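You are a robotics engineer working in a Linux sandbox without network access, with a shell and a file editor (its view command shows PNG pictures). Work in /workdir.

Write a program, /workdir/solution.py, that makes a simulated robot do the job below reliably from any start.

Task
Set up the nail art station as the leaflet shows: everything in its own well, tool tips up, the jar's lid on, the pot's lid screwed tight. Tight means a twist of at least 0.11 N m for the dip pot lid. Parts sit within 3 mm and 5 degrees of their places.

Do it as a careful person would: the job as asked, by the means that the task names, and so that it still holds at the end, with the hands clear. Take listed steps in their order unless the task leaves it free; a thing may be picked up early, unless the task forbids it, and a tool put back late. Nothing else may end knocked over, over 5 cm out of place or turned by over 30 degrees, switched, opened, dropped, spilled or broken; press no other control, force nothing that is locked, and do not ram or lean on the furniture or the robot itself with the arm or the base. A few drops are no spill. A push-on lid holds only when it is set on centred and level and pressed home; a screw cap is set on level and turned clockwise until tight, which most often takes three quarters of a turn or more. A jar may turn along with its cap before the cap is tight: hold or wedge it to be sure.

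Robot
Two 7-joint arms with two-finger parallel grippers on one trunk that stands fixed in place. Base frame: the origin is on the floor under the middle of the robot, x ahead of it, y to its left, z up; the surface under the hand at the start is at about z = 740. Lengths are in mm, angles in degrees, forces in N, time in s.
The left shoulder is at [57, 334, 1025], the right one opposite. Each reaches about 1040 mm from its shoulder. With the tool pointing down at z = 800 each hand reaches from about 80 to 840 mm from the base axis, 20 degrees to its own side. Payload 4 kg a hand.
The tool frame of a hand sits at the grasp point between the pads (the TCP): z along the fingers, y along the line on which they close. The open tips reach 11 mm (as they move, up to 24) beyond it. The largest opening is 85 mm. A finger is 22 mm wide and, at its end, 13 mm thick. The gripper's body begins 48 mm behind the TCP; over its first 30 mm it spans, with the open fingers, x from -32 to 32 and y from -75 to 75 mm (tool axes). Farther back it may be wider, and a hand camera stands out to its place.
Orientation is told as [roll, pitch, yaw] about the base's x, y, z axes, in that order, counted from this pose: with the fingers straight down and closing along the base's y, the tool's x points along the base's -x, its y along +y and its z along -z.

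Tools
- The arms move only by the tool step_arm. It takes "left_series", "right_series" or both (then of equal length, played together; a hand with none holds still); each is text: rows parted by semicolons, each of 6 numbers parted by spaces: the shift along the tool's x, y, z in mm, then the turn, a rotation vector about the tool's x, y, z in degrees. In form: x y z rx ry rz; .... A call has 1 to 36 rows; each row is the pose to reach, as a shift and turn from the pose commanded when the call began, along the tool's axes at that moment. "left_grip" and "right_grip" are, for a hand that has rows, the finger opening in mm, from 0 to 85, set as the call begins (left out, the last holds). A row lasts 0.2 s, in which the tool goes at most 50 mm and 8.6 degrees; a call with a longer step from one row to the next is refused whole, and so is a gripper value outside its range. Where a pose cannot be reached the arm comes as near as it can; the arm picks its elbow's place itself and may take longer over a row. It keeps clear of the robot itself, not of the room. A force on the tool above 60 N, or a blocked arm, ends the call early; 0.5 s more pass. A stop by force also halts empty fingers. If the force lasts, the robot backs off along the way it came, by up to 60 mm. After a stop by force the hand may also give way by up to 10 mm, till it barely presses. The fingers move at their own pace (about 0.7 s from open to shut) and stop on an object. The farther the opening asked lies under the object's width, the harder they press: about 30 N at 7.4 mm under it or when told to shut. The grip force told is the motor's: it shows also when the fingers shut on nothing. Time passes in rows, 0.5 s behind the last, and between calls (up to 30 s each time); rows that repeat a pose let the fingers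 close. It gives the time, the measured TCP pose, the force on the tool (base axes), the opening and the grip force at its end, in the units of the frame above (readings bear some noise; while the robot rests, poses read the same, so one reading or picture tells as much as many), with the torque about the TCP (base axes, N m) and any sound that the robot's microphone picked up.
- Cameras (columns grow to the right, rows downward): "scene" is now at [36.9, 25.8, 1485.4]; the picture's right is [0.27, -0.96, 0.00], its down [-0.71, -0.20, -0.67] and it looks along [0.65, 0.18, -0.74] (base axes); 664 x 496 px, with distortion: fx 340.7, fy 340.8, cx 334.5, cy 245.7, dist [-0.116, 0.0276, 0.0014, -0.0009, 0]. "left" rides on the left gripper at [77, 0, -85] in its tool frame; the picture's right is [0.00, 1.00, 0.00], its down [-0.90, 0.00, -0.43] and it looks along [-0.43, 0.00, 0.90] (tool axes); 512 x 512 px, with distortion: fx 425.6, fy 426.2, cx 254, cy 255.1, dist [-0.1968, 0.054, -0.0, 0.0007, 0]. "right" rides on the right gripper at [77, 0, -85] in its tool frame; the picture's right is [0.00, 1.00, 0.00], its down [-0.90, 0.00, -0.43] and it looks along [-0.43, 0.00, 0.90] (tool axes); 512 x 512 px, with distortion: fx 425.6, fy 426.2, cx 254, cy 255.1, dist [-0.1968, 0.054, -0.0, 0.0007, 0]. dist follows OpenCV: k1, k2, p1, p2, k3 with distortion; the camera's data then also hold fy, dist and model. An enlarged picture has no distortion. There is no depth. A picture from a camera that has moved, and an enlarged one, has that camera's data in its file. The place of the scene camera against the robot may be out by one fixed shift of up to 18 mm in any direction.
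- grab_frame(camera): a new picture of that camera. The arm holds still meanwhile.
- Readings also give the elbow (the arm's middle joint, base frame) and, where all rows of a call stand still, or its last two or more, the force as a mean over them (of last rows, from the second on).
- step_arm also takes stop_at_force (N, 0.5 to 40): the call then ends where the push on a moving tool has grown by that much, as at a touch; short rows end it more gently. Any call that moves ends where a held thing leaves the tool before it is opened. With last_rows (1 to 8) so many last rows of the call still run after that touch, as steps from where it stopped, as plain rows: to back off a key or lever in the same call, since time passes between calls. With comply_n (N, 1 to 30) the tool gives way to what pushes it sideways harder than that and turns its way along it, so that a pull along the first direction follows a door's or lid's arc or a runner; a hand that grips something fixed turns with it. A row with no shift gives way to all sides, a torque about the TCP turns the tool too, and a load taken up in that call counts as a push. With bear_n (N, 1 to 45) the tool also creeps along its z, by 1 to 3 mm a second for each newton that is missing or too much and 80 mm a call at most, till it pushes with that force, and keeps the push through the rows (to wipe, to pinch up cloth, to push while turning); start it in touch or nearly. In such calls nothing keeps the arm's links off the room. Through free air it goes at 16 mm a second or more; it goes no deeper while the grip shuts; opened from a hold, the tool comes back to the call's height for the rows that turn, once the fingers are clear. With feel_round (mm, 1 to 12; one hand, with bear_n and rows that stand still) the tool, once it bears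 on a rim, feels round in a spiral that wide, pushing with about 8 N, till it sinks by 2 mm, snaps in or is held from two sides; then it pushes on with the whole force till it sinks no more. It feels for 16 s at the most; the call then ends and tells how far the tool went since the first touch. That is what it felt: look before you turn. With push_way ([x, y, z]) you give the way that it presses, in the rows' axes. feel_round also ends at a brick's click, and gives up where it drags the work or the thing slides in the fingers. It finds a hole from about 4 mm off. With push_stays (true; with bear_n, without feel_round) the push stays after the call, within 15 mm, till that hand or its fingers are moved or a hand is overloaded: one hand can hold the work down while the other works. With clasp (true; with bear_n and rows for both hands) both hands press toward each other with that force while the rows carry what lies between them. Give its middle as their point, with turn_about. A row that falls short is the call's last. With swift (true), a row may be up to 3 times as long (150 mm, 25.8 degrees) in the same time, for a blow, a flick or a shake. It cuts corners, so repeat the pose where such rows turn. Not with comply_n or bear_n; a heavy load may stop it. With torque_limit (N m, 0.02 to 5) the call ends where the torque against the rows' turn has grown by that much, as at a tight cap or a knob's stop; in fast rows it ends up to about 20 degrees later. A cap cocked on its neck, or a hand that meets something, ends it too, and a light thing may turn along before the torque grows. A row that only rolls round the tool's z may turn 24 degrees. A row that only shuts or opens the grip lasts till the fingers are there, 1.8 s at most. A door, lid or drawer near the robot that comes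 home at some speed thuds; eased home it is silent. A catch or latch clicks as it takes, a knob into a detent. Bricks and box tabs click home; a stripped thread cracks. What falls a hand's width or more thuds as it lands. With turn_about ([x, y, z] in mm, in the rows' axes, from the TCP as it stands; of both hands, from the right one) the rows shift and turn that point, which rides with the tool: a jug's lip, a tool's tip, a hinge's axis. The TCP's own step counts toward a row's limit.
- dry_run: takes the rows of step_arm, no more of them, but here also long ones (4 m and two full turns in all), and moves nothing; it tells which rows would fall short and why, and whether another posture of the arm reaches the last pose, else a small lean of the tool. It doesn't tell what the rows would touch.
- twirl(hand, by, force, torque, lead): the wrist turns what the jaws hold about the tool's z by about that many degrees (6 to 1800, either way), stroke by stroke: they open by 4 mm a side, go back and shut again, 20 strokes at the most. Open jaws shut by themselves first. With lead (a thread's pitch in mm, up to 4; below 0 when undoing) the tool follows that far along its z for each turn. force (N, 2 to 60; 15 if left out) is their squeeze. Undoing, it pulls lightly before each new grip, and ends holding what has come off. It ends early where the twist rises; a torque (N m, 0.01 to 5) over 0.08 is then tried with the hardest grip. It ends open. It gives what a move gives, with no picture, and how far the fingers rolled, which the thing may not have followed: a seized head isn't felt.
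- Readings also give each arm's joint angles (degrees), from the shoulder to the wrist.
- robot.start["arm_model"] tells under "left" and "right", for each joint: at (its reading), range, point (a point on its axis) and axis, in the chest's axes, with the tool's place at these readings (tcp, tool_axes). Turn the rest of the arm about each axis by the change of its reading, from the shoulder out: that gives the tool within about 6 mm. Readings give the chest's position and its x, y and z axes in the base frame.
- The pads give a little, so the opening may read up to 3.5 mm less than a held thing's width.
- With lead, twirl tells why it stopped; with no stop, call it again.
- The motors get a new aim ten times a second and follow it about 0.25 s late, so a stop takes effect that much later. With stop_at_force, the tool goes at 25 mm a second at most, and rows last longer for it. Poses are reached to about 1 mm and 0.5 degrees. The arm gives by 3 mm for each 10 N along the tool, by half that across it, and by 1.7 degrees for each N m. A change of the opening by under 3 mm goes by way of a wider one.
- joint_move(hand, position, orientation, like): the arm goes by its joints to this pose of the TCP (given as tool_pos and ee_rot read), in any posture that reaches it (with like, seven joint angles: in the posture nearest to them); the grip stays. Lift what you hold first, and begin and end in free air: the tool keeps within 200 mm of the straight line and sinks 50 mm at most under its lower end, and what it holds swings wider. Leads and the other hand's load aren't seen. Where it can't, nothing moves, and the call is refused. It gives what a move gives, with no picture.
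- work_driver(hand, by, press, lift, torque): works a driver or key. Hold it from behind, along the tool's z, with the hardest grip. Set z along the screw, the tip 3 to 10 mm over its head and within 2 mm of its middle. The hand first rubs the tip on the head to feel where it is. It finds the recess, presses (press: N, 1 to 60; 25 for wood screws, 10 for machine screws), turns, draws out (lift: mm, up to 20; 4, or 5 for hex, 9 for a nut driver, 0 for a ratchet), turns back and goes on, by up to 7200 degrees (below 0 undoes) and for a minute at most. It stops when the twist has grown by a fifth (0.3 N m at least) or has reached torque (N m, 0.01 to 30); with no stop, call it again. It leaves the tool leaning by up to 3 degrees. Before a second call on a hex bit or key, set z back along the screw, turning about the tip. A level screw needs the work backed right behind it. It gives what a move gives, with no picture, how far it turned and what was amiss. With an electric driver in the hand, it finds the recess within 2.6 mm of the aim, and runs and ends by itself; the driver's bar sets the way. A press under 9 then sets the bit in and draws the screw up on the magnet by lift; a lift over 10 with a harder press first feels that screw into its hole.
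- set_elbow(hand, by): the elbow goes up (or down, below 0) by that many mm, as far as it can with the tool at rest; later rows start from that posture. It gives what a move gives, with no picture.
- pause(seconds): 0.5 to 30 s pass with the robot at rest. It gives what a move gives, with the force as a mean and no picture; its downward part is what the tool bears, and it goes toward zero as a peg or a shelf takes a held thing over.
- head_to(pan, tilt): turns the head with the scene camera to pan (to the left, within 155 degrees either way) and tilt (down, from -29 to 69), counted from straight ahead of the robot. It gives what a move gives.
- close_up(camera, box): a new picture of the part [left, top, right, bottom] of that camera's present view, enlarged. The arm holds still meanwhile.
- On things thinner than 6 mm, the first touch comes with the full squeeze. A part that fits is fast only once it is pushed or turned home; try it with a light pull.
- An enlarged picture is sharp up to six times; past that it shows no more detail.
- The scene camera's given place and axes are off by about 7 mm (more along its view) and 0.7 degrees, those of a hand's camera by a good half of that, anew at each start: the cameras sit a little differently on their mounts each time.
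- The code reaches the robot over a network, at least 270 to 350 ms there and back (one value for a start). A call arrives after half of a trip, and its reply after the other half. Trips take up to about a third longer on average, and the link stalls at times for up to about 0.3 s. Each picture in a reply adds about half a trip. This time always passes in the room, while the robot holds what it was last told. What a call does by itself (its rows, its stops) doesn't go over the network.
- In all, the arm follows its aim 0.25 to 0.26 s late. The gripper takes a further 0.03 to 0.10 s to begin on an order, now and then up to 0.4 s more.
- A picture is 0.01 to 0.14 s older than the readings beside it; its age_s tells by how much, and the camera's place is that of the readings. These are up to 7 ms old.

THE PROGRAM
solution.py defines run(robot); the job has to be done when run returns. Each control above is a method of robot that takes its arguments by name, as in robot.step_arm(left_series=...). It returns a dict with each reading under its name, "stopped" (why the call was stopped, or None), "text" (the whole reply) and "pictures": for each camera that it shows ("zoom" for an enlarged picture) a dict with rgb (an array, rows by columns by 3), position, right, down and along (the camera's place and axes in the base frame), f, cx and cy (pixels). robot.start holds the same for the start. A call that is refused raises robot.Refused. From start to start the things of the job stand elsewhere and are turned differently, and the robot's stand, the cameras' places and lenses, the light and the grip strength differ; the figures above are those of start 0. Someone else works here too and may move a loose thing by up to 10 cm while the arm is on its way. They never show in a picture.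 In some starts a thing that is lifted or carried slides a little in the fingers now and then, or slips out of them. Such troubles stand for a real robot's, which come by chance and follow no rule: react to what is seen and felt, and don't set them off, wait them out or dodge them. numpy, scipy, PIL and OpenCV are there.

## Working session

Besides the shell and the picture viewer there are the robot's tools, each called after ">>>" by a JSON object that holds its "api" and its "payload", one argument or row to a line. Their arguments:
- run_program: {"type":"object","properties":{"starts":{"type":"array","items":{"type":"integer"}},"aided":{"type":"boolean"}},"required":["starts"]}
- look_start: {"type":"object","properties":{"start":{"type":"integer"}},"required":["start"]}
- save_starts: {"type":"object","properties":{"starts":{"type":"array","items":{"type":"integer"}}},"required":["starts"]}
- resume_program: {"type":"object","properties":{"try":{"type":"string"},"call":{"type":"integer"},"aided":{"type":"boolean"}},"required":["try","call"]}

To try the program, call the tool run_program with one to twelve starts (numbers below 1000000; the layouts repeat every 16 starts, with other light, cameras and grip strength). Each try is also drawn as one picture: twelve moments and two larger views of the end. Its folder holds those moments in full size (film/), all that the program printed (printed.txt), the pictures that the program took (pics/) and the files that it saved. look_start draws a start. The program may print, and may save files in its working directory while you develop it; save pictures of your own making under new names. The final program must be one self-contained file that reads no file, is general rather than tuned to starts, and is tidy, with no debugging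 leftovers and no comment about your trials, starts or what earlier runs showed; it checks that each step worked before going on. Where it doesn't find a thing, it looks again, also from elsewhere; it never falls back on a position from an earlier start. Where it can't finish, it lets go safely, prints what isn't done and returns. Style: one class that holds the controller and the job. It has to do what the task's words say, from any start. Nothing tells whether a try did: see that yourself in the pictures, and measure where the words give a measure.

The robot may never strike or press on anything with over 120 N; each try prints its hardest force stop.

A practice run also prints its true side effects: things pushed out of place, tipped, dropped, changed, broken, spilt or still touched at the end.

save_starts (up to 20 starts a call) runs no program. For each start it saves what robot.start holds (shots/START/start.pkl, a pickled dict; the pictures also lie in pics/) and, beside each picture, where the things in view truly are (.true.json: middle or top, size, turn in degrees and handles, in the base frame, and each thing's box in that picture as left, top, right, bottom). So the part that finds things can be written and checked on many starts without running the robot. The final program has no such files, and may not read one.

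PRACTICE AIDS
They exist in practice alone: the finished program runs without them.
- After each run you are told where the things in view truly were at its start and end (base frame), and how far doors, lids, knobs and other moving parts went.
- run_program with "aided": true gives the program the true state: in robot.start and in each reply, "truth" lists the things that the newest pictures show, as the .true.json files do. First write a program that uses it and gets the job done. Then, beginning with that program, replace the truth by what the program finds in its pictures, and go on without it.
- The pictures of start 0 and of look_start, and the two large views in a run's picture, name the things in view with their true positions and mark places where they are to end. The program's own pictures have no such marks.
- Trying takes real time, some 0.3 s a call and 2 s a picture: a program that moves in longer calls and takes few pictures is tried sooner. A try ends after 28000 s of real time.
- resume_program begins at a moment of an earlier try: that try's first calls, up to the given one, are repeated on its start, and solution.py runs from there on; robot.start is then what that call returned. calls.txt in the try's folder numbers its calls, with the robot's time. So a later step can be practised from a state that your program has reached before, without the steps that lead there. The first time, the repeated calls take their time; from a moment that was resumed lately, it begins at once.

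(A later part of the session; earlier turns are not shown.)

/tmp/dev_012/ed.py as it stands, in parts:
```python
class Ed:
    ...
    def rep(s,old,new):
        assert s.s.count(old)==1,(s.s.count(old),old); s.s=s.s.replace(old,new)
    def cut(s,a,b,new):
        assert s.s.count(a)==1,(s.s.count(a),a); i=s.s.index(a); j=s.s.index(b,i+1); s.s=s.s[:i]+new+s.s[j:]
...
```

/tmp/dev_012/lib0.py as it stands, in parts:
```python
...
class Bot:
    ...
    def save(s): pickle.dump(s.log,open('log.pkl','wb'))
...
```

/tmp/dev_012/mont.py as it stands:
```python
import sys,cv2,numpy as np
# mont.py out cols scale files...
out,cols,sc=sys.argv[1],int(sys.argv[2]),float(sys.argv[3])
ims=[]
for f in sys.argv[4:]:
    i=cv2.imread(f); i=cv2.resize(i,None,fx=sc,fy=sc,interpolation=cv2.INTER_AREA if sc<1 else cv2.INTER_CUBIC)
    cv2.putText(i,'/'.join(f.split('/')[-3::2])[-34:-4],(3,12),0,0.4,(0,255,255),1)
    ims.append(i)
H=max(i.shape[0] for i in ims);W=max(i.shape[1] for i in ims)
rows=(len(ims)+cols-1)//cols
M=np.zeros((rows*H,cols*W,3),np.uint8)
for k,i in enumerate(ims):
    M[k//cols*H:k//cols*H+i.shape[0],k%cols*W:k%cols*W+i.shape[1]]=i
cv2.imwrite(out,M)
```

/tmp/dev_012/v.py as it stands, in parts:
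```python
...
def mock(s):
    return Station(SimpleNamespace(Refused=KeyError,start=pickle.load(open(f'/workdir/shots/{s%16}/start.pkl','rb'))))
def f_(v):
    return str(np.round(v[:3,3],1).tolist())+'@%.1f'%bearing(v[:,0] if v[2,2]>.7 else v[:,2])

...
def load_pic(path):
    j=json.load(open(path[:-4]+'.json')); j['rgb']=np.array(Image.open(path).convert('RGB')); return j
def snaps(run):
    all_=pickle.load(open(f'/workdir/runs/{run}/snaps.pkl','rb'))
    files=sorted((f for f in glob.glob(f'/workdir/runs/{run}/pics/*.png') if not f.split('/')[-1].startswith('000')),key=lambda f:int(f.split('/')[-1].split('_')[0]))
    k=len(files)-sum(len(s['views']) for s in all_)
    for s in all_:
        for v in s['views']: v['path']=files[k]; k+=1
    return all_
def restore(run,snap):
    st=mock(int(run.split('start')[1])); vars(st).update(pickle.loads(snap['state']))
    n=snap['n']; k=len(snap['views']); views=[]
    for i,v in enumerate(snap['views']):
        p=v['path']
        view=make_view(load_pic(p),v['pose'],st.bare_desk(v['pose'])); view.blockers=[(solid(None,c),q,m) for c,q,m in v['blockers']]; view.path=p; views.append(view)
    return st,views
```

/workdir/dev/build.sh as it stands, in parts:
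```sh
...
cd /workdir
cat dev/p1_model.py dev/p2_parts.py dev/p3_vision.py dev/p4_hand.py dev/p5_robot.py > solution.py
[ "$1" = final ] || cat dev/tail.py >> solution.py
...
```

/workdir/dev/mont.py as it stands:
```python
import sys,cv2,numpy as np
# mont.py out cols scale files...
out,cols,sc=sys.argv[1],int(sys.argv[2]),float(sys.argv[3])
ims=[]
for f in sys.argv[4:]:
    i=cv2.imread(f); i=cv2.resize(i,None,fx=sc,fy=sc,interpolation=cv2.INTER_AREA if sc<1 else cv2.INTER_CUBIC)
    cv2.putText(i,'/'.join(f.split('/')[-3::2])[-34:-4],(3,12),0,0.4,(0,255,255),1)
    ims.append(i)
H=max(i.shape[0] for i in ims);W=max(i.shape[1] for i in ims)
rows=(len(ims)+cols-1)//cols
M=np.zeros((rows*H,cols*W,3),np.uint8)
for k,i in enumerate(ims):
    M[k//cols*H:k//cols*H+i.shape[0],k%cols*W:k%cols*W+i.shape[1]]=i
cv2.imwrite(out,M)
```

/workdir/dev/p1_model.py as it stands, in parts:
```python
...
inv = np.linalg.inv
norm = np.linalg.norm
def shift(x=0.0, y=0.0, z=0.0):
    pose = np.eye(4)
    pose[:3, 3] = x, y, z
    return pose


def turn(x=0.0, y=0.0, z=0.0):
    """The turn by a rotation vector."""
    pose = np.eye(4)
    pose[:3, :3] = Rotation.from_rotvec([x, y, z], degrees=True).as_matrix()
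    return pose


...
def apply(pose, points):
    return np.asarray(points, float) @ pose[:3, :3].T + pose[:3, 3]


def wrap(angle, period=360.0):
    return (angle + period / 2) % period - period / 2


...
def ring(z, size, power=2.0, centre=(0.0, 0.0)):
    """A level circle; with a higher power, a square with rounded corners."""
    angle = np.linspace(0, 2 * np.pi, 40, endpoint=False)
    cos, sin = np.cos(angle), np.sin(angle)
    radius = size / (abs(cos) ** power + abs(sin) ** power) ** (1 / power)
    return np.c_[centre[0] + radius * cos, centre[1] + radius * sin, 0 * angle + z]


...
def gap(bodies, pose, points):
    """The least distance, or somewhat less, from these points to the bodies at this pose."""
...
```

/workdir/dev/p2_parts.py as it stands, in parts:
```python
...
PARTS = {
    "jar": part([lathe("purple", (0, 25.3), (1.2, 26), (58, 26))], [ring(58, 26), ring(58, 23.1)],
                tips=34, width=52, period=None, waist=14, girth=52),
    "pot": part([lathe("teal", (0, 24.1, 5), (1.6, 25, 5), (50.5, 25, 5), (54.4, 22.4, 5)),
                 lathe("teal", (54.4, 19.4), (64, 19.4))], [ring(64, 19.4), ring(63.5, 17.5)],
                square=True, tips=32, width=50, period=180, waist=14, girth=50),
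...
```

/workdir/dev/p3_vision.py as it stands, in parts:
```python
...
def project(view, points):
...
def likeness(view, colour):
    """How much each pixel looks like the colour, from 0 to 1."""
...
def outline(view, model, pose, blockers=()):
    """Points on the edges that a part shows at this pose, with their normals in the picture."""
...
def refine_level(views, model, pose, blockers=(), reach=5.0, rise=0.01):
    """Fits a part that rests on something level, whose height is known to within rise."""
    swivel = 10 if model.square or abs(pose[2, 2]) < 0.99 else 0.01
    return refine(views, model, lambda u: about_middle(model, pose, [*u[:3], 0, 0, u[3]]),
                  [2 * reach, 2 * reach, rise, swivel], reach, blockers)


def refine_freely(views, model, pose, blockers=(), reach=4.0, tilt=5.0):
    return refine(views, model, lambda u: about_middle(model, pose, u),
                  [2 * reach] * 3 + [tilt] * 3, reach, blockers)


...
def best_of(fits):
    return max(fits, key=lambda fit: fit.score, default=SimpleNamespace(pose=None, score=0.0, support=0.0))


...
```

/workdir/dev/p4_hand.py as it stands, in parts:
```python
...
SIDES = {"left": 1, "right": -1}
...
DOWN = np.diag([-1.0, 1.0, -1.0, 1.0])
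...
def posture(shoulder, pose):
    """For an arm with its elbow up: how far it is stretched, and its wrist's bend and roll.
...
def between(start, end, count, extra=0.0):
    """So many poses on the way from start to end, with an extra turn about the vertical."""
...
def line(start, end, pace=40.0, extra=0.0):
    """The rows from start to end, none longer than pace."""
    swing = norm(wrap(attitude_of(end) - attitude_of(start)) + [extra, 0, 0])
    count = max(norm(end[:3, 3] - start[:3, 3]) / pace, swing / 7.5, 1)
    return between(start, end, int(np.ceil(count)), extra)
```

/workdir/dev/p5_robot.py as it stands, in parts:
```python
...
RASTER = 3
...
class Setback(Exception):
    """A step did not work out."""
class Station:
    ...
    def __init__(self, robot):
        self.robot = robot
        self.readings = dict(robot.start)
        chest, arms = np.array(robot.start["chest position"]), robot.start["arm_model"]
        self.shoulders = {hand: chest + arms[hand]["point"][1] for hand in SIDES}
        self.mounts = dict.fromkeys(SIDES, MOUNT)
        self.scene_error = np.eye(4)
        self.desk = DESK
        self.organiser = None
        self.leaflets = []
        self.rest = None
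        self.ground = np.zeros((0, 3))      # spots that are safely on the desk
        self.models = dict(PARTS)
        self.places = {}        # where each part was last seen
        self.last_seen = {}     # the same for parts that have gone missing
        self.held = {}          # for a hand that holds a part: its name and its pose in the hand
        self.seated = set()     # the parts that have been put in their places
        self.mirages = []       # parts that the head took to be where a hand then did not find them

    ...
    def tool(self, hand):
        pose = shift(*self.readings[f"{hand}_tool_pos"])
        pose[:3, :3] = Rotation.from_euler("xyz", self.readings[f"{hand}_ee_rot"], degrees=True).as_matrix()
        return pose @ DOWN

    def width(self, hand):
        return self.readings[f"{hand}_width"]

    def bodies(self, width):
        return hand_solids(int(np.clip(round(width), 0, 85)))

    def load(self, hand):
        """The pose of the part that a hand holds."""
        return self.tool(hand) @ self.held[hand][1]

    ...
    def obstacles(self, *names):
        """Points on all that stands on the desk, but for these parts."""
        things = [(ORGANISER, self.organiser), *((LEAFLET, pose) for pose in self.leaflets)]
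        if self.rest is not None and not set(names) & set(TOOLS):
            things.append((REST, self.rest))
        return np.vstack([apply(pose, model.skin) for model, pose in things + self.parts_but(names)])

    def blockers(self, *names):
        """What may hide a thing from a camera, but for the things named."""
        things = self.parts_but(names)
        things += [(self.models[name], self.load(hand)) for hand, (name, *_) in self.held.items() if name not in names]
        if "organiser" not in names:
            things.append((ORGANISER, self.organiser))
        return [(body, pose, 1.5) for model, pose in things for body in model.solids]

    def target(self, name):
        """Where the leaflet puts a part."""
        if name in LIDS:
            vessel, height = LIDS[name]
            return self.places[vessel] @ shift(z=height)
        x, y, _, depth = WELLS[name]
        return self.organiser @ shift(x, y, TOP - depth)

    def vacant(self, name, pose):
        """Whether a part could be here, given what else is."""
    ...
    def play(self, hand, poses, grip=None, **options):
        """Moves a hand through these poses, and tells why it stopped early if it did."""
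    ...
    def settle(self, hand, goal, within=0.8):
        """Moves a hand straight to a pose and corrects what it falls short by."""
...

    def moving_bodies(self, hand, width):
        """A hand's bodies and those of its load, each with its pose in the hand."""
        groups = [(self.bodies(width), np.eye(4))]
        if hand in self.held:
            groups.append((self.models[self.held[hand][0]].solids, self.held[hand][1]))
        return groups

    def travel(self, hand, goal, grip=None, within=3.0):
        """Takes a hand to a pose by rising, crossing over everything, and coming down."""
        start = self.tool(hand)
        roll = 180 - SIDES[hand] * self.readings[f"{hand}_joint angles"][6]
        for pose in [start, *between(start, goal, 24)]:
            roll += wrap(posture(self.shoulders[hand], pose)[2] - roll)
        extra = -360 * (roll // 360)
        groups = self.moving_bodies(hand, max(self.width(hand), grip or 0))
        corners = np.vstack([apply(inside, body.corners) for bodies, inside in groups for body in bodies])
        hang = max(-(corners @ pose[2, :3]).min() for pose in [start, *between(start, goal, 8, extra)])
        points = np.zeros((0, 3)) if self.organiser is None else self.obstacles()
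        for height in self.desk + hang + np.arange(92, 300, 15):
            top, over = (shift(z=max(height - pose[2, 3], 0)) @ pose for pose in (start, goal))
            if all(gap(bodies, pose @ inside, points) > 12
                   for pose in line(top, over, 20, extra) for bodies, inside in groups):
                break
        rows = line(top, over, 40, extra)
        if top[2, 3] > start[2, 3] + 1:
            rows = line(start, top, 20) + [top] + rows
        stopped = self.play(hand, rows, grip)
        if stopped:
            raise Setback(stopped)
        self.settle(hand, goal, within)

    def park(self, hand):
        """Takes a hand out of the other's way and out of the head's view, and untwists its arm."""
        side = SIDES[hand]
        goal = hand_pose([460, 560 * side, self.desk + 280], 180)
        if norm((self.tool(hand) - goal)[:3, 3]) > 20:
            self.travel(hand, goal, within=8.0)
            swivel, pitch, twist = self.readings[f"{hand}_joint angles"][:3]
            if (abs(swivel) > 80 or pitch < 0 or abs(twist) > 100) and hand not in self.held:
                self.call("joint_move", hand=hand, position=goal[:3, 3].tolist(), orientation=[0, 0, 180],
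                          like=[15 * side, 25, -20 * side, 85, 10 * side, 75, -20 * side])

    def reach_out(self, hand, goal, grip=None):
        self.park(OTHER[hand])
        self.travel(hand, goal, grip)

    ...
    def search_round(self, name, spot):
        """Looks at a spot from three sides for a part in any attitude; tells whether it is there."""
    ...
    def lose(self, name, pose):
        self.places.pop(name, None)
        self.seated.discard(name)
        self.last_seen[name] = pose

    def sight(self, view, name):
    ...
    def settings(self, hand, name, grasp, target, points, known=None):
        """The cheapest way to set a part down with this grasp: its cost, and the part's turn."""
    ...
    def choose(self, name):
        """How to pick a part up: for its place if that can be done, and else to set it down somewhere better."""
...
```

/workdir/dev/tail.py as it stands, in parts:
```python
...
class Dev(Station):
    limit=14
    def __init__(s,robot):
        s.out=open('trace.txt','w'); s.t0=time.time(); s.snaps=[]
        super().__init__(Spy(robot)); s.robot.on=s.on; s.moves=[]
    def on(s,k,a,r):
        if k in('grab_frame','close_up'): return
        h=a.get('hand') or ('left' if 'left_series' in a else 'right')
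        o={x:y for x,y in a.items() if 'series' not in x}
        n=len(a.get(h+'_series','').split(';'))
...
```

View /tmp/a.png

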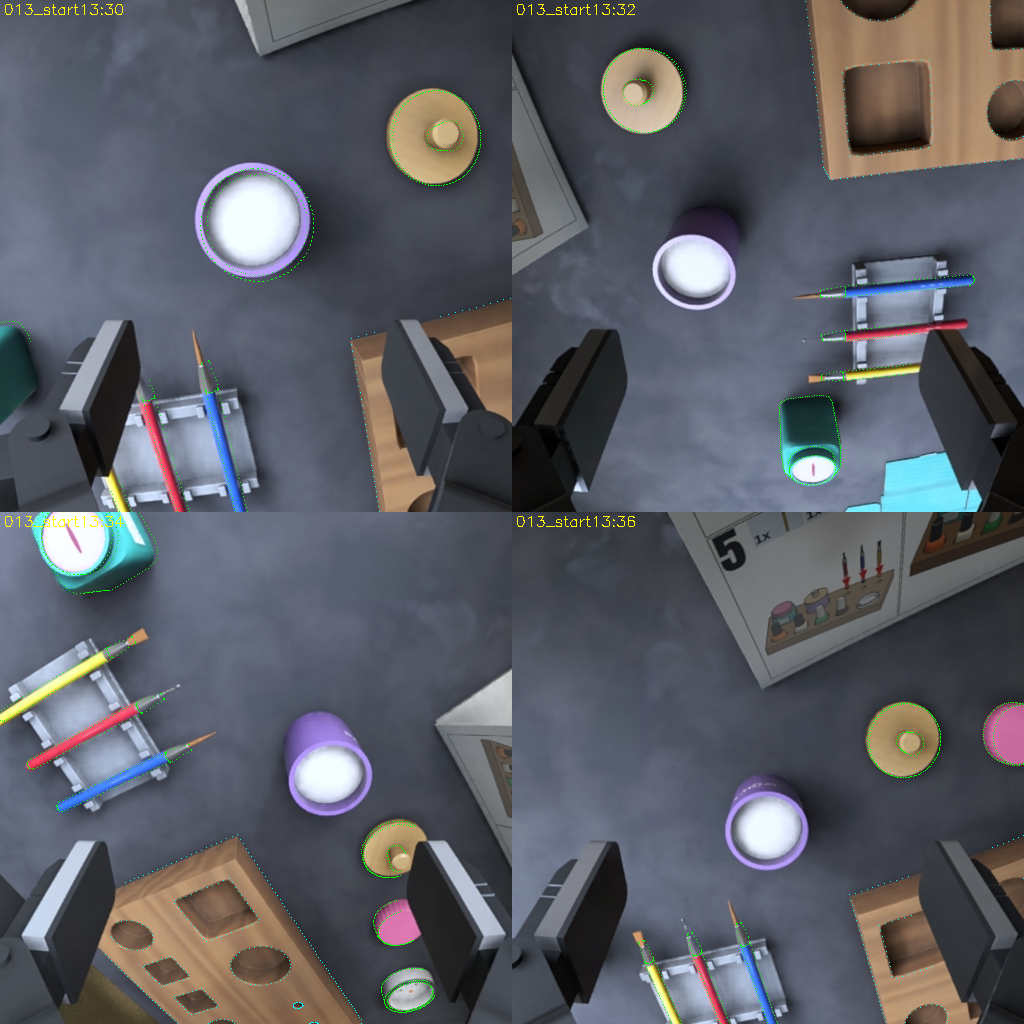

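```bash
cd /workdir; cat > dev/t18.py <<'E'
exec(open('/workdir/dev/v.py').read())
run='013_start13'
ims=[]
for s in snaps(run):
    if s['n'] in (30,32,34,36):
        st,vs=restore(run,s); v=vs[0]
        m=PARTS['jar']; T=shift(714,98,740)
        for d in ([0,0],[-2.6,-1],[3,3],[0,-4]):
            f=refine_level([v],m,shift(*d)@T,st.blockers('jar'))
            print(s['n'],d,'%.2f %.2f'%(f.score,f.support),f_(f.pose))
        im=load_pic(v.path)['rgb'].copy(); c=project(v,np.array([714,98,790.])).astype(int)
        big=cv2.resize(im[c[1]-80:c[1]+80,c[0]-80:c[0]+80],None,fx=3,fy=3,interpolation=cv2.INTER_CUBIC)
        f=refine_level([v],m,T,st.blockers('jar'))
        e=outline(v,m,f.pose)
        for p in (project(v,apply(f.pose,e.points))-c+80+.5)*3: cv2.circle(big,(int(p[0]),int(p[1])),1,(0,255,0),-1)
        l=cv2.resize(likeness(v,'purple')[c[1]-80:c[1]+80,c[0]-80:c[0]+80],None,fx=3,fy=3)
        ims.append(np.vstack([big,np.dstack([l*255]*3).astype(np.uint8)]))
        print(v.hsv[c[1],c[0]-55:c[0]-45].round(2), v.level)
Image.fromarray(np.hstack(ims)).resize((1440,720)).save('/tmp/a.png')
E
python dev/t18.py | grep -v '^ \[\|^\[\['
```

```text
30 [0, 0] 0.91 0.96 [714.2, 98.6, 740.0]@0.0
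30 [-2.6, -1] 0.37 0.41 [711.4, 96.9, 740.0]@0.0
30 [3, 3] 0.91 0.96 [714.3, 98.6, 740.0]@0.0
30 [0, -4] 0.36 0.37 [713.7, 95.4, 740.0]@0.0
32 [0, 0] 0.71 0.80 [714.7, 97.6, 740.0]@-0.0
32 [-2.6, -1] 0.34 0.37 [711.9, 95.7, 740.0]@0.0
32 [3, 3] 0.71 0.80 [714.7, 97.6, 740.0]@-0.0
32 [0, -4] 0.35 0.43 [713.0, 94.7, 740.0]@-0.0
34 [0, 0] 0.85 0.86 [713.8, 98.0, 740.0]@0.0
34 [-2.6, -1] 0.85 0.86 [713.8, 98.0, 740.0]@0.0
34 [3, 3] 0.85 0.86 [713.9, 98.0, 740.0]@0.0
34 [0, -4] 0.85 0.86 [713.9, 98.0, 740.0]@0.0
36 [0, 0] 0.78 0.89 [714.0, 97.9, 740.0]@0.0
36 [-2.6, -1] 0.78 0.89 [714.0, 97.9, 740.0]@0.0
36 [3, 3] 0.79 0.89 [714.0, 97.9, 740.0]@0.0
36 [0, -4] 0.32 0.40 [714.0, 94.6, 740.0]@-0.0
```

View /tmp/a.png

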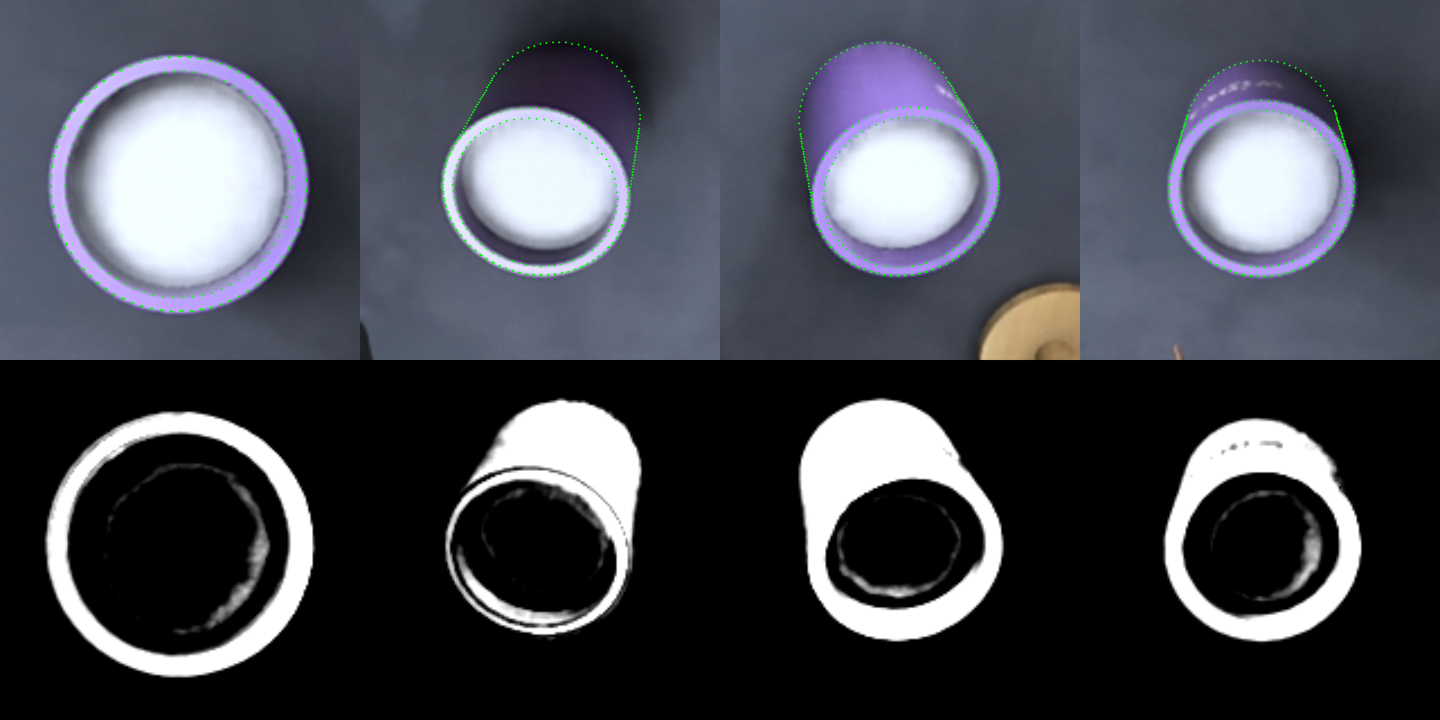

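```bash
cd /workdir; python - <<'E'
import json,glob,collections
known={'wipes jar','dip pot','wipes jar lid','dip pot lid','mixing saucer','cocoa polish bottle','jade polish bottle','ivory polish bottle','amber polish bottle','flat brush','striping brush','marbling tool','desk organiser'}
for s in range(16):
    f=glob.glob(f'shots/{s}/pics/*scene*.true.json')[0]
    j=json.load(open(f)); j=j if isinstance(j,list) else j.get('things',j)
    print(s,[(t['name'][:14],[round(x) for x in t.get('centre',t.get('top',[]))],[round(x) for x in t['size']]) for t in j if t['name'] not in known and t.get('centre',[0,0,0])[2]>735 and abs(t.get('centre')[1])<700 and t.get('centre')[0]<800])
E
grep -n -B12 -A2 'slipped' runs/012_start9/trace.txt | cut -c1-200 | head -30
```

```text
59-49 t131 r247 choose pot left [-177.4, 0.0, 0.0] cost=12.84 relay=None
60-   . 50 t135 step l n7 {'left_grip': 70.0} -> [678.2, 273.4, 895.1] [-0.3, -0.1, -177.9] w70.4 F[-0.2, 0.0, 0.0] M[0.02, -0.03, 0.0] j[-4, 52, -22, 57, 18, 75, -18] 
61-   . 51 t137 step l n1  -> [678.1, 276.8, 891.6] [0.2, -0.1, -177.4] w70.0 F[0.4, 0.5, 0.4] M[0.02, -0.02, -0.04] j[-4, 52, -22, 57, 18, 74, -17] 
62-52 t137 r251 sight pot 0.94 [676.6, 276.1, 739.9]@1.6 err[-0.4, 0.1, -0.1] true@91.0/0
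63-52 t137 r252 choose pot left [91.6, 0.0, 0.0] cost=18.19 relay=None
64-   . 53 t142 step l n13 {'left_grip': 70.0} -> [676.3, 275.3, 892.4] [-0.3, 0.0, 91.9] w70.3 F[0.6, -0.2, 1.0] M[0.03, 0.0, 0.02] j[-12, 56, -42, 58, 34, 77, 64] 
65-   . 54 t143 step l n3  -> [676.0, 276.2, 839.4] [0.2, 0.0, 91.4] w70.3 F[0.1, -0.7, 0.5] M[0.01, -0.01, 0.0] j[-12, 59, -40, 61, 36, 71, 63] 
66-55 t143 r257 sight pot 0.16 [676.5, 276.0, 739.9]@91.3 err[-0.5, 0.0, -0.1] true@91.0/0
67-   . 56 t147 step l n10 {'stop_at_force': 5} -> [677.3, 276.8, 792.6] [0.1, 0.0, 91.4] w70.1 F[-0.4, -0.6, 0.0] M[-0.04, 0.01, 0.03] j[-11, 62, -39, 63, 37, 66, 62] 
68-   . 58 t150 step l n1 {'left_grip': 0.0} -> [677.3, 276.7, 793.0] [0.1, 0.0, 91.5] w50.0 F[-0.1, 0.6, -0.3] M[0.0, 0.02, -0.03] j[-11, 62, -39, 63, 37, 66, 62] 
69-58 t150 r264 closed pot 50.00 err[0.2, 1.2, -0.1] true@91.0/0
70-   . 59 t154 step l n12  -> [479.8, 197.0, 884.7] [0.1, -0.3, 82.7] w0.1 F[-0.2, 0.2, 0.7] M[-0.01, -0.02, -0.03] j[-14, 38, -49, 100, 33, 58, 50] stopped in row 12 (left hand): the held thing left
71:59 t154 r270 SETBACK pot it slipped out of the fingers @play<travel<reach_out<line_up<insert<put_away
72-   . 60 t158 step l n13  -> [459.6, 561.1, 1019.9] [0.1, -0.1, -180.0] w0.1 F[-0.2, -0.4, -0.1] M[0.06, -0.03, -0.01] j[-47, 25, -26, 83, 11, 75, 20] 
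73-   . 61 t159 head r n1 {'pan': 3, 'tilt': 55} -> [464.5, -559.6, 1020.9] [0.1, -0.2, -179.6] w85.2 F[-1.0, 0.0, -0.5] M[-0.05, -0.02, -0.02] j[-10, 24, 30, 83, -12, 76, 41] Traceback (most recent call last):
  File "<stdin>", line 6, in <module>
KeyError: 'size'
```

```bash
cd /workdir; python - <<'E'
import json,glob,collections
known={'wipes jar','dip pot','wipes jar lid','dip pot lid','mixing saucer','cocoa polish bottle','jade polish bottle','ivory polish bottle','amber polish bottle','flat brush','striping brush','marbling tool','desk organiser'}
for s in range(16):
    f=glob.glob(f'shots/{s}/pics/*scene*.true.json')[0]
    j=json.load(open(f)); j=j if isinstance(j,list) else j.get('things',j)
    print(s,[(t['name'][:14],[round(x) for x in t.get('centre',t.get('top',[]))],[round(x) for x in t.get('size',[])]) for t in j if t['name'] not in known and 'leaflet' not in t['name']])
E
python dev/mont.py /tmp/a.png 4 0.55 $(for i in 0 1 2 3 4 5 6 7 8 9 10 11 12 13 14 15; do ls shots/$i/pics/*scene.png; done)
```

```text
0 [('brush rest', [606, 352, 749], [112, 72, 18]), ('pleated filter', [598, -415, 750], [79, 84, 21]), ('teal mailer ri', [543, 554, 741], [])]
1 [('brush rest', [430, 318, 749], [112, 72, 18]), ('teal mailer ri', [443, 505, 741], [])]
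2 [('brush rest', [572, 286, 749], [112, 72, 18]), ('pleated filter', [598, -465, 750], [79, 84, 21]), ('wrist rest', [483, -520, 757], [194, 47, 35])]
3 [('brush rest', [395, 289, 749], [112, 72, 18]), ('pleated filter', [448, -515, 750], [79, 84, 21])]
4 [('brush rest', [494, 403, 749], [112, 72, 18]), ('teal mailer ri', [443, 605, 741], []), ('teal mailer ri', [443, 635, 741], [])]
5 [('brush rest', [442, 291, 749], [112, 72, 18]), ('teal mailer ri', [393, 505, 741], []), ('teal mailer ri', [393, 535, 741], [])]
6 [('brush rest', [492, 394, 749], [112, 72, 18]), ('teal mailer ri', [493, 554, 741], []), ('pleated filter', [548, -415, 750], [79, 84, 21])]
7 [('brush rest', [483, 265, 749], [112, 72, 18]), ('pleated filter', [498, -465, 750], [79, 84, 21]), ('teal mailer ri', [443, 505, 741], [])]
8 [('brush rest', [417, 304, 749], [112, 72, 18]), ('teal mailer ri', [493, 504, 741], []), ('teal mailer ri', [493, 535, 741], [])]
9 [('brush rest', [477, 347, 749], [112, 72, 18]), ('teal mailer ri', [443, 555, 741], []), ('teal mailer ri', [443, 585, 741], [])]
10 [('brush rest', [525, 302, 749], [112, 72, 18]), ('teal mailer ri', [493, 504, 741], []), ('teal mailer ri', [493, 535, 741], [])]
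11 [('brush rest', [462, 256, 749], [112, 72, 18]), ('teal mailer ri', [493, 405, 741], [])]
12 [('brush rest', [517, 361, 749], [112, 72, 18]), ('pleated filter', [548, -415, 750], [79, 84, 21]), ('wrist rest', [433, -470, 757], [194, 47, 35])]
13 [('brush rest', [576, 194, 749], [112, 72, 18]), ('teal mailer ri', [543, 404, 741], []), ('teal mailer ri', [543, 435, 741], [])]
14 [('brush rest', [534, 414, 749], [112, 72, 18]), ('dust collector', [583, -670, 780], [220, 165, 81]), ('wrist rest', [533, -420, 757], [194, 47, 35])]
15 [('brush rest', [460, 250, 749], [112, 72, 18]), ('teal mailer ri', [493, 454, 741], []), ('teal mailer ri', [493, 485, 741], [])]
```

View /tmp/a.png

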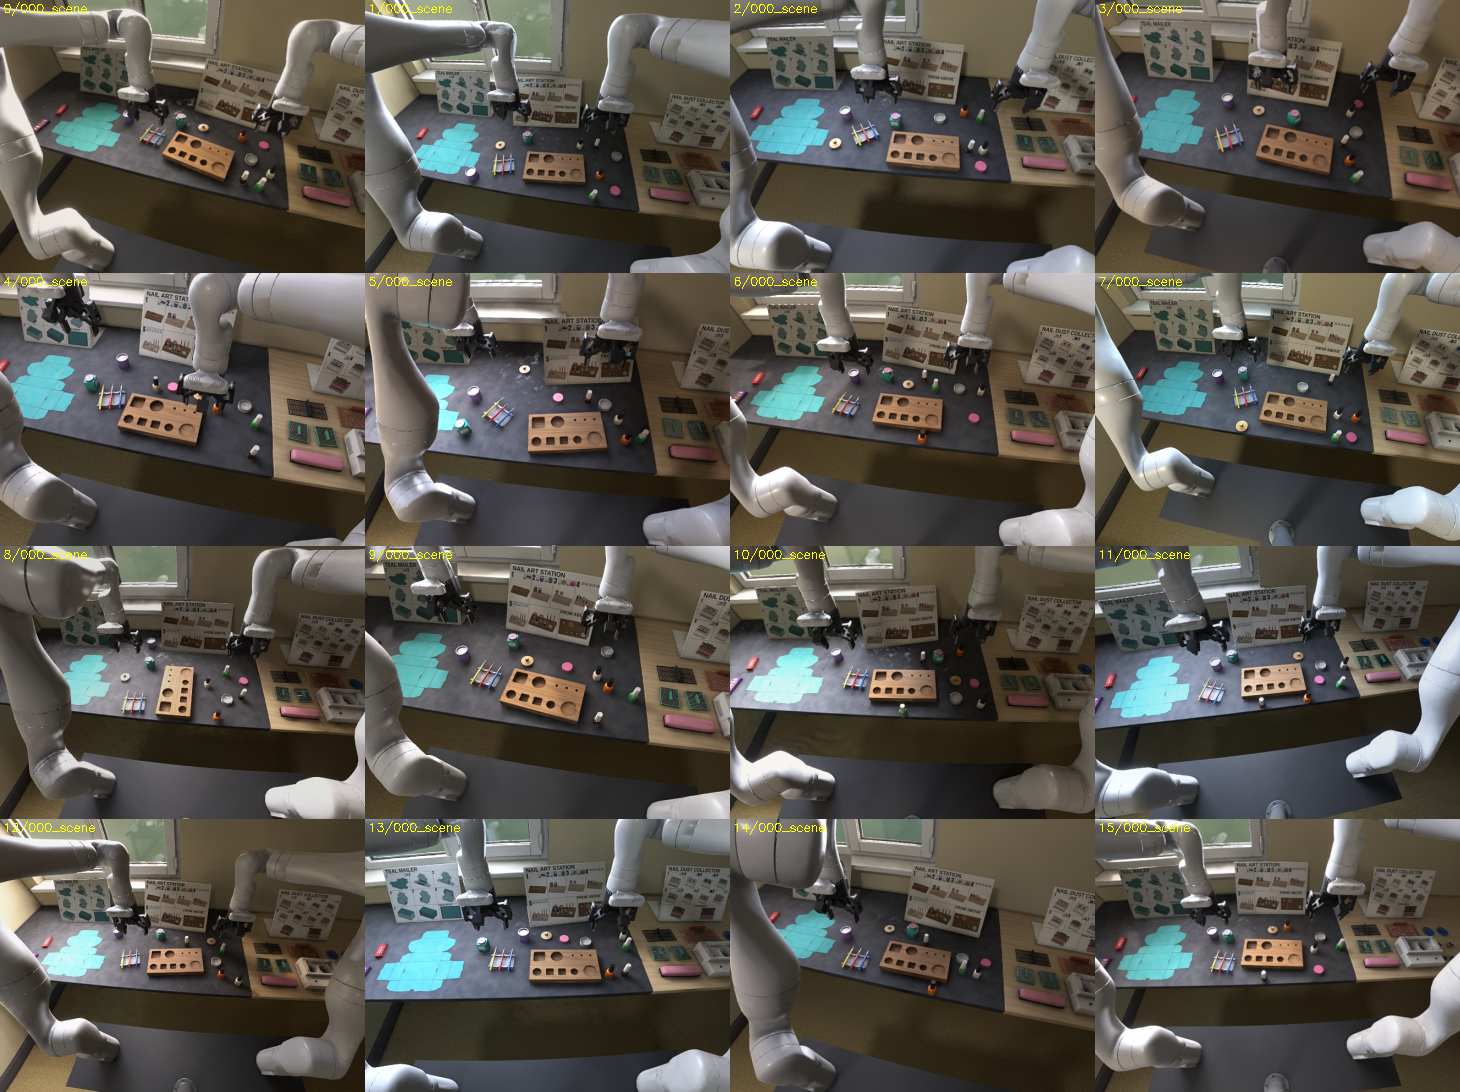

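```bash
cd /workdir/dev; cat > /tmp/e.py <<'E'
exec(open('/workdir/dev/ed.py').read())
with Ed('p3_vision.py') as e:
    e.rep('''def refine_freely(''','''def polish(views, model, pose, blockers=(), reach=5.0, rise=0.01):
    """The best of several level fits that begin close together, since edges side by side can trap one."""
    fits = [refine_level(views, model, pose, blockers, reach, rise)]
    if fits[0].support < 0.85:
        fits += [refine_level(views, model, shift(*nudge) @ fits[0].pose, blockers, 2.5, rise)
                 for nudge in ring(0, 3)[::8]]
    return max(fits, key=lambda fit: fit.score + fit.support)


def refine_freely(''')
with Ed('p5_robot.py') as e:
    e.cut('''    def travel(self''','''    def park(self''','''    def route(self, hand, goal, width):
        """Poses that lead a hand over everything to a spot above the goal; a load stays as low as it can."""
        start = self.tool(hand)
        roll = 180 - SIDES[hand] * self.readings[f"{hand}_joint angles"][6]
        for pose in [start, *between(start, goal, 24)]:
            roll += wrap(posture(self.shoulders[hand], pose)[2] - roll)
        path = [start, *line(start, goal, 20, -360 * (roll // 360))]
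        groups = [(self.bodies(width), np.eye(4))]
        if hand in self.held:
            groups.append((self.models[self.held[hand][0]].solids, self.held[hand][1]))
        corners = np.vstack([apply(inside, body.corners) for bodies, inside in groups for body in bodies])
        points = np.zeros((0, 3)) if self.organiser is None else self.obstacles()
        low = hand in self.held and {*self.places, *self.seated, self.held[hand][0]} == set(PARTS)

        def clear_height(pose):
            height = self.desk + (18 if low else 92) - (corners @ pose[2, :3]).min()
            if not low or pose is start:
                height = max(height, pose[2, 3])
            while height < self.desk + 400 and any(
                    gap(bodies, shift(z=height - pose[2, 3]) @ pose @ inside, points) < 12 for bodies, inside in groups):
                height += 8
            return height

        heights = maximum_filter1d([clear_height(pose) for pose in path], 3)
        heights[-1] = max(heights[-1], goal[2, 3])
        heights = np.minimum(np.maximum.accumulate(heights), np.maximum.accumulate(heights[::-1])[::-1])
        return [shift(z=height - pose[2, 3]) @ pose for pose, height in zip(path, heights)]

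    def travel(self, hand, goal, grip=None, within=3.0):
        """Takes a hand to a pose by rising, crossing over, and coming down; with a load it goes slowly."""
        rows = [self.tool(hand)]
        for pose in self.route(hand, goal, max(self.width(hand), grip or 0)):
            rows += line(rows[-1], pose, 22)
        stopped = self.play(hand, rows[1:], grip)
        if stopped:
            raise Setback(stopped)
        self.settle(hand, goal, within)

''')
    e.cut('''    def moving_bodies(''','''    def route(''','')
E
cat ed.py; grep -n "moving_bodies" *.py
```

```text
class Ed:
    def __init__(s,name): s.p='/workdir/dev/'+name; s.s=open(s.p).read()
    def rep(s,old,new):
        assert s.s.count(old)==1,(s.s.count(old),old); s.s=s.s.replace(old,new)
    def cut(s,a,b,new):
        assert s.s.count(a)==1,(s.s.count(a),a); i=s.s.index(a); j=s.s.index(b,i+1); s.s=s.s[:i]+new+s.s[j:]
    def __enter__(s): return s
    def __exit__(s,t,*a):
        if t is None: open(s.p,'w').write(s.s)
p5_robot.py:142:    def moving_bodies(self, hand, width):
p5_robot.py:156:        groups = self.moving_bodies(hand, max(self.width(hand), grip or 0))
```

```bash
cd /workdir/dev; python - <<'E'
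s=open('/tmp/e.py').read()
s=s.replace("path = [start, *line(start, goal, 20, -360 * (roll // 360))]","path = [start, *line(start, goal, 20 if hand in self.held else 40, -360 * (roll // 360))]")
s=s.replace('''        rows = [self.tool(hand)]
        for pose in self.route(hand, goal, max(self.width(hand), grip or 0)):
            rows += line(rows[-1], pose, 22)
        stopped = self.play(hand, rows[1:], grip)
''','''        poses = self.route(hand, goal, max(self.width(hand), grip or 0))
        rows = line(self.tool(hand), poses[0], 20)
        for one, other in zip([poses[0], *poses], poses):
            rows += line(one, other, 22 if hand in self.held else 44)
        stopped = self.play(hand, rows, grip)
''')
s+='''
with Ed('p1_model.py') as e:
    e.rep('from scipy.spatial import','from scipy.ndimage import maximum_filter1d\\nfrom scipy.spatial import')
with Ed('p4_hand.py') as e:
    e.rep('count = max(norm(end[:3, 3] - start[:3, 3]) / pace, swing / 7.5, 1)\\n    return between(start, end, int(np.ceil(count)), extra)','count = max(norm(end[:3, 3] - start[:3, 3]) / pace, swing / 7.5, 1)\\n    return between(start, end, int(np.ceil(count - 1e-6)), extra)')
with Ed('p5_robot.py') as e:
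    e.rep("""        return best_of(fit for fit in fits if self.vacant(name, fit.pose))
""","""        fit = best_of(fit for fit in fits if self.vacant(name, fit.pose))
        return polish(views, model, fit.pose, blockers, reach=2.5) if fit.score > 0.2 else fit
""")
    e.rep("fit = refine_level([view], model, last, blockers, rise=rise)","fit = polish([view], model, last, blockers, rise=rise)")
    e.rep("self.places[name] = refine_level(views, model, level, blockers, reach=3, rise=2).pose","self.places[name] = polish(views, model, level, blockers, reach=3, rise=2).pose")
    e.rep("fit = refine_level([view], self.models[name], self.places[name], self.blockers(name), 2.5, rise=0.5)","fit = polish([view], self.models[name], self.places[name], self.blockers(name), 2.5, rise=0.5)")
    e.rep("self.reach_out(hand, shift(z=85) @ pose @ inv(self.held[hand][1]))","self.reach_out(hand, shift(z=25) @ pose @ inv(self.held[hand][1]))")
    e.rep("self.settle(hand, shift(z=80) @ goal, within=3.0)","self.settle(hand, shift(z=20) @ goal, within=3.0)")
    e.rep("[:RASTER]","")
    e.rep("RASTER = 3\\n","")
'''
open('/tmp/e.py','w').write(s)
E
python /tmp/e.py; cat build.sh; ./build.sh; cat > /tmp/t.py <<'E'
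exec(open('/workdir/dev/v.py').read())
import time
run='012_start2'
S=snaps(run)
k=0
for s in S:
    st=mock(2); vars(st).update(pickle.loads(s['state']))
    if not st.places or st.held: continue
    for name in list(st.places):
        pass
    break
print(s['n'],list(st.places))
for name in ('jar','pot','jar lid','saucer','cocoa','amber'):
    way=st.choose(name); pose=st.places.pop(name); tool=pose@way.grasp
    st.held[way.hand]=(name,inv(way.grasp),way.width)
    st.readings[way.hand+'_tool_pos']=tool[:3,3]; st.readings[way.hand+'_ee_rot']=Rotation.from_matrix((tool@DOWN)[:3,:3]).as_euler('xyz',degrees=True)
    j=list(st.readings[way.hand+'_joint angles']); j[6]=SIDES[way.hand]*(180-posture(st.shoulders[way.hand],tool)[2]); st.readings[way.hand+'_joint angles']=j
    c,by=st.settings(way.hand,name,way.grasp,st.target(name),st.obstacles())
    t=time.time(); r=st.route(way.hand,shift(z=65)@st.target(name)@turn(z=by)@way.grasp,way.width)
    print(name,'%.2f'%(time.time()-t),[int((p@inv(way.grasp))[2,3]-740) for p in r])
    st.places[name]=st.target(name); st.seated.add(name); del st.held[way.hand]
E
python /tmp/t.py
```

```text
#!/bin/bash
cd /workdir
cat dev/p1_model.py dev/p2_parts.py dev/p3_vision.py dev/p4_hand.py dev/p5_robot.py > solution.py
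[ "$1" = final ] || cat dev/tail.py >> solution.py
[ -n "$1" -a "$1" != final ] && cat "$1" >> solution.py
python3 -c "import ast;ast.parse(open('/workdir/solution.py').read())"
30 ['jar', 'pot', 'pot lid', 'amber', 'jade', 'cocoa', 'flat brush', 'striping brush', 'marbling tool', 'ivory', 'saucer', 'jar lid']
jar 0.31 [18, 18, 34, 34, 34, 34, 34, 34, 34, 34, 34, 58, 58, 58, 58, 58, 58, 58, 58, 58, 79]
pot 0.23 [18, 18, 34, 50, 50, 50, 50, 50, 50, 50, 50, 50, 77]
jar lid 0.45 [10, 10, 18, 26, 26, 26, 26, 26, 26, 26, 26, 42, 82, 82, 82, 82, 82, 82, 82, 82, 130]
saucer 0.18 [16, 16, 16, 16, 48, 48, 48, 48, 48, 48, 48, 48, 48, 48, 92]
cocoa 0.23 [14, 46, 46, 54, 54, 54, 54, 54, 54, 54, 81]
amber 0.46 [14, 14, 14, 14, 14, 14, 14, 14, 14, 14, 46, 46, 86, 102, 110, 110, 110, 110, 110, 86, 81, 81, 81]
```

```bash
cd /workdir/dev; python - <<'E'
exec(open('/workdir/dev/ed.py').read())
with Ed('p5_robot.py') as e:
    e.rep("""        for spot in [near, *sorted(spots, key=lambda spot: norm(spot - near))]:
            if name in self.places or self.search_round(name, spot):
                return
        raise Setback("it was not found")
""","""        spots = self.unsearched.setdefault(name, iter([near, *sorted(spots, key=lambda spot: norm(spot - near))]))
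        if name not in self.places and not any(self.search_round(name, spot) for spot in islice(spots, 3)):
            raise Setback("it was not found")
""")
    e.rep("""        self.held = {}  ""","""        self.unsearched = {}    # for a missing part: the spots at which no hand has looked for it yet
        self.held = {}  """)
    e.rep("""        self.last_seen[name] = pose
""","""        self.unsearched.pop(name, None)
        self.last_seen[name] = pose
""")
with Ed('tail.py') as e:
    e.rep('limit=14','limit=8')
E
./build.sh
```

```text
(no output)
```

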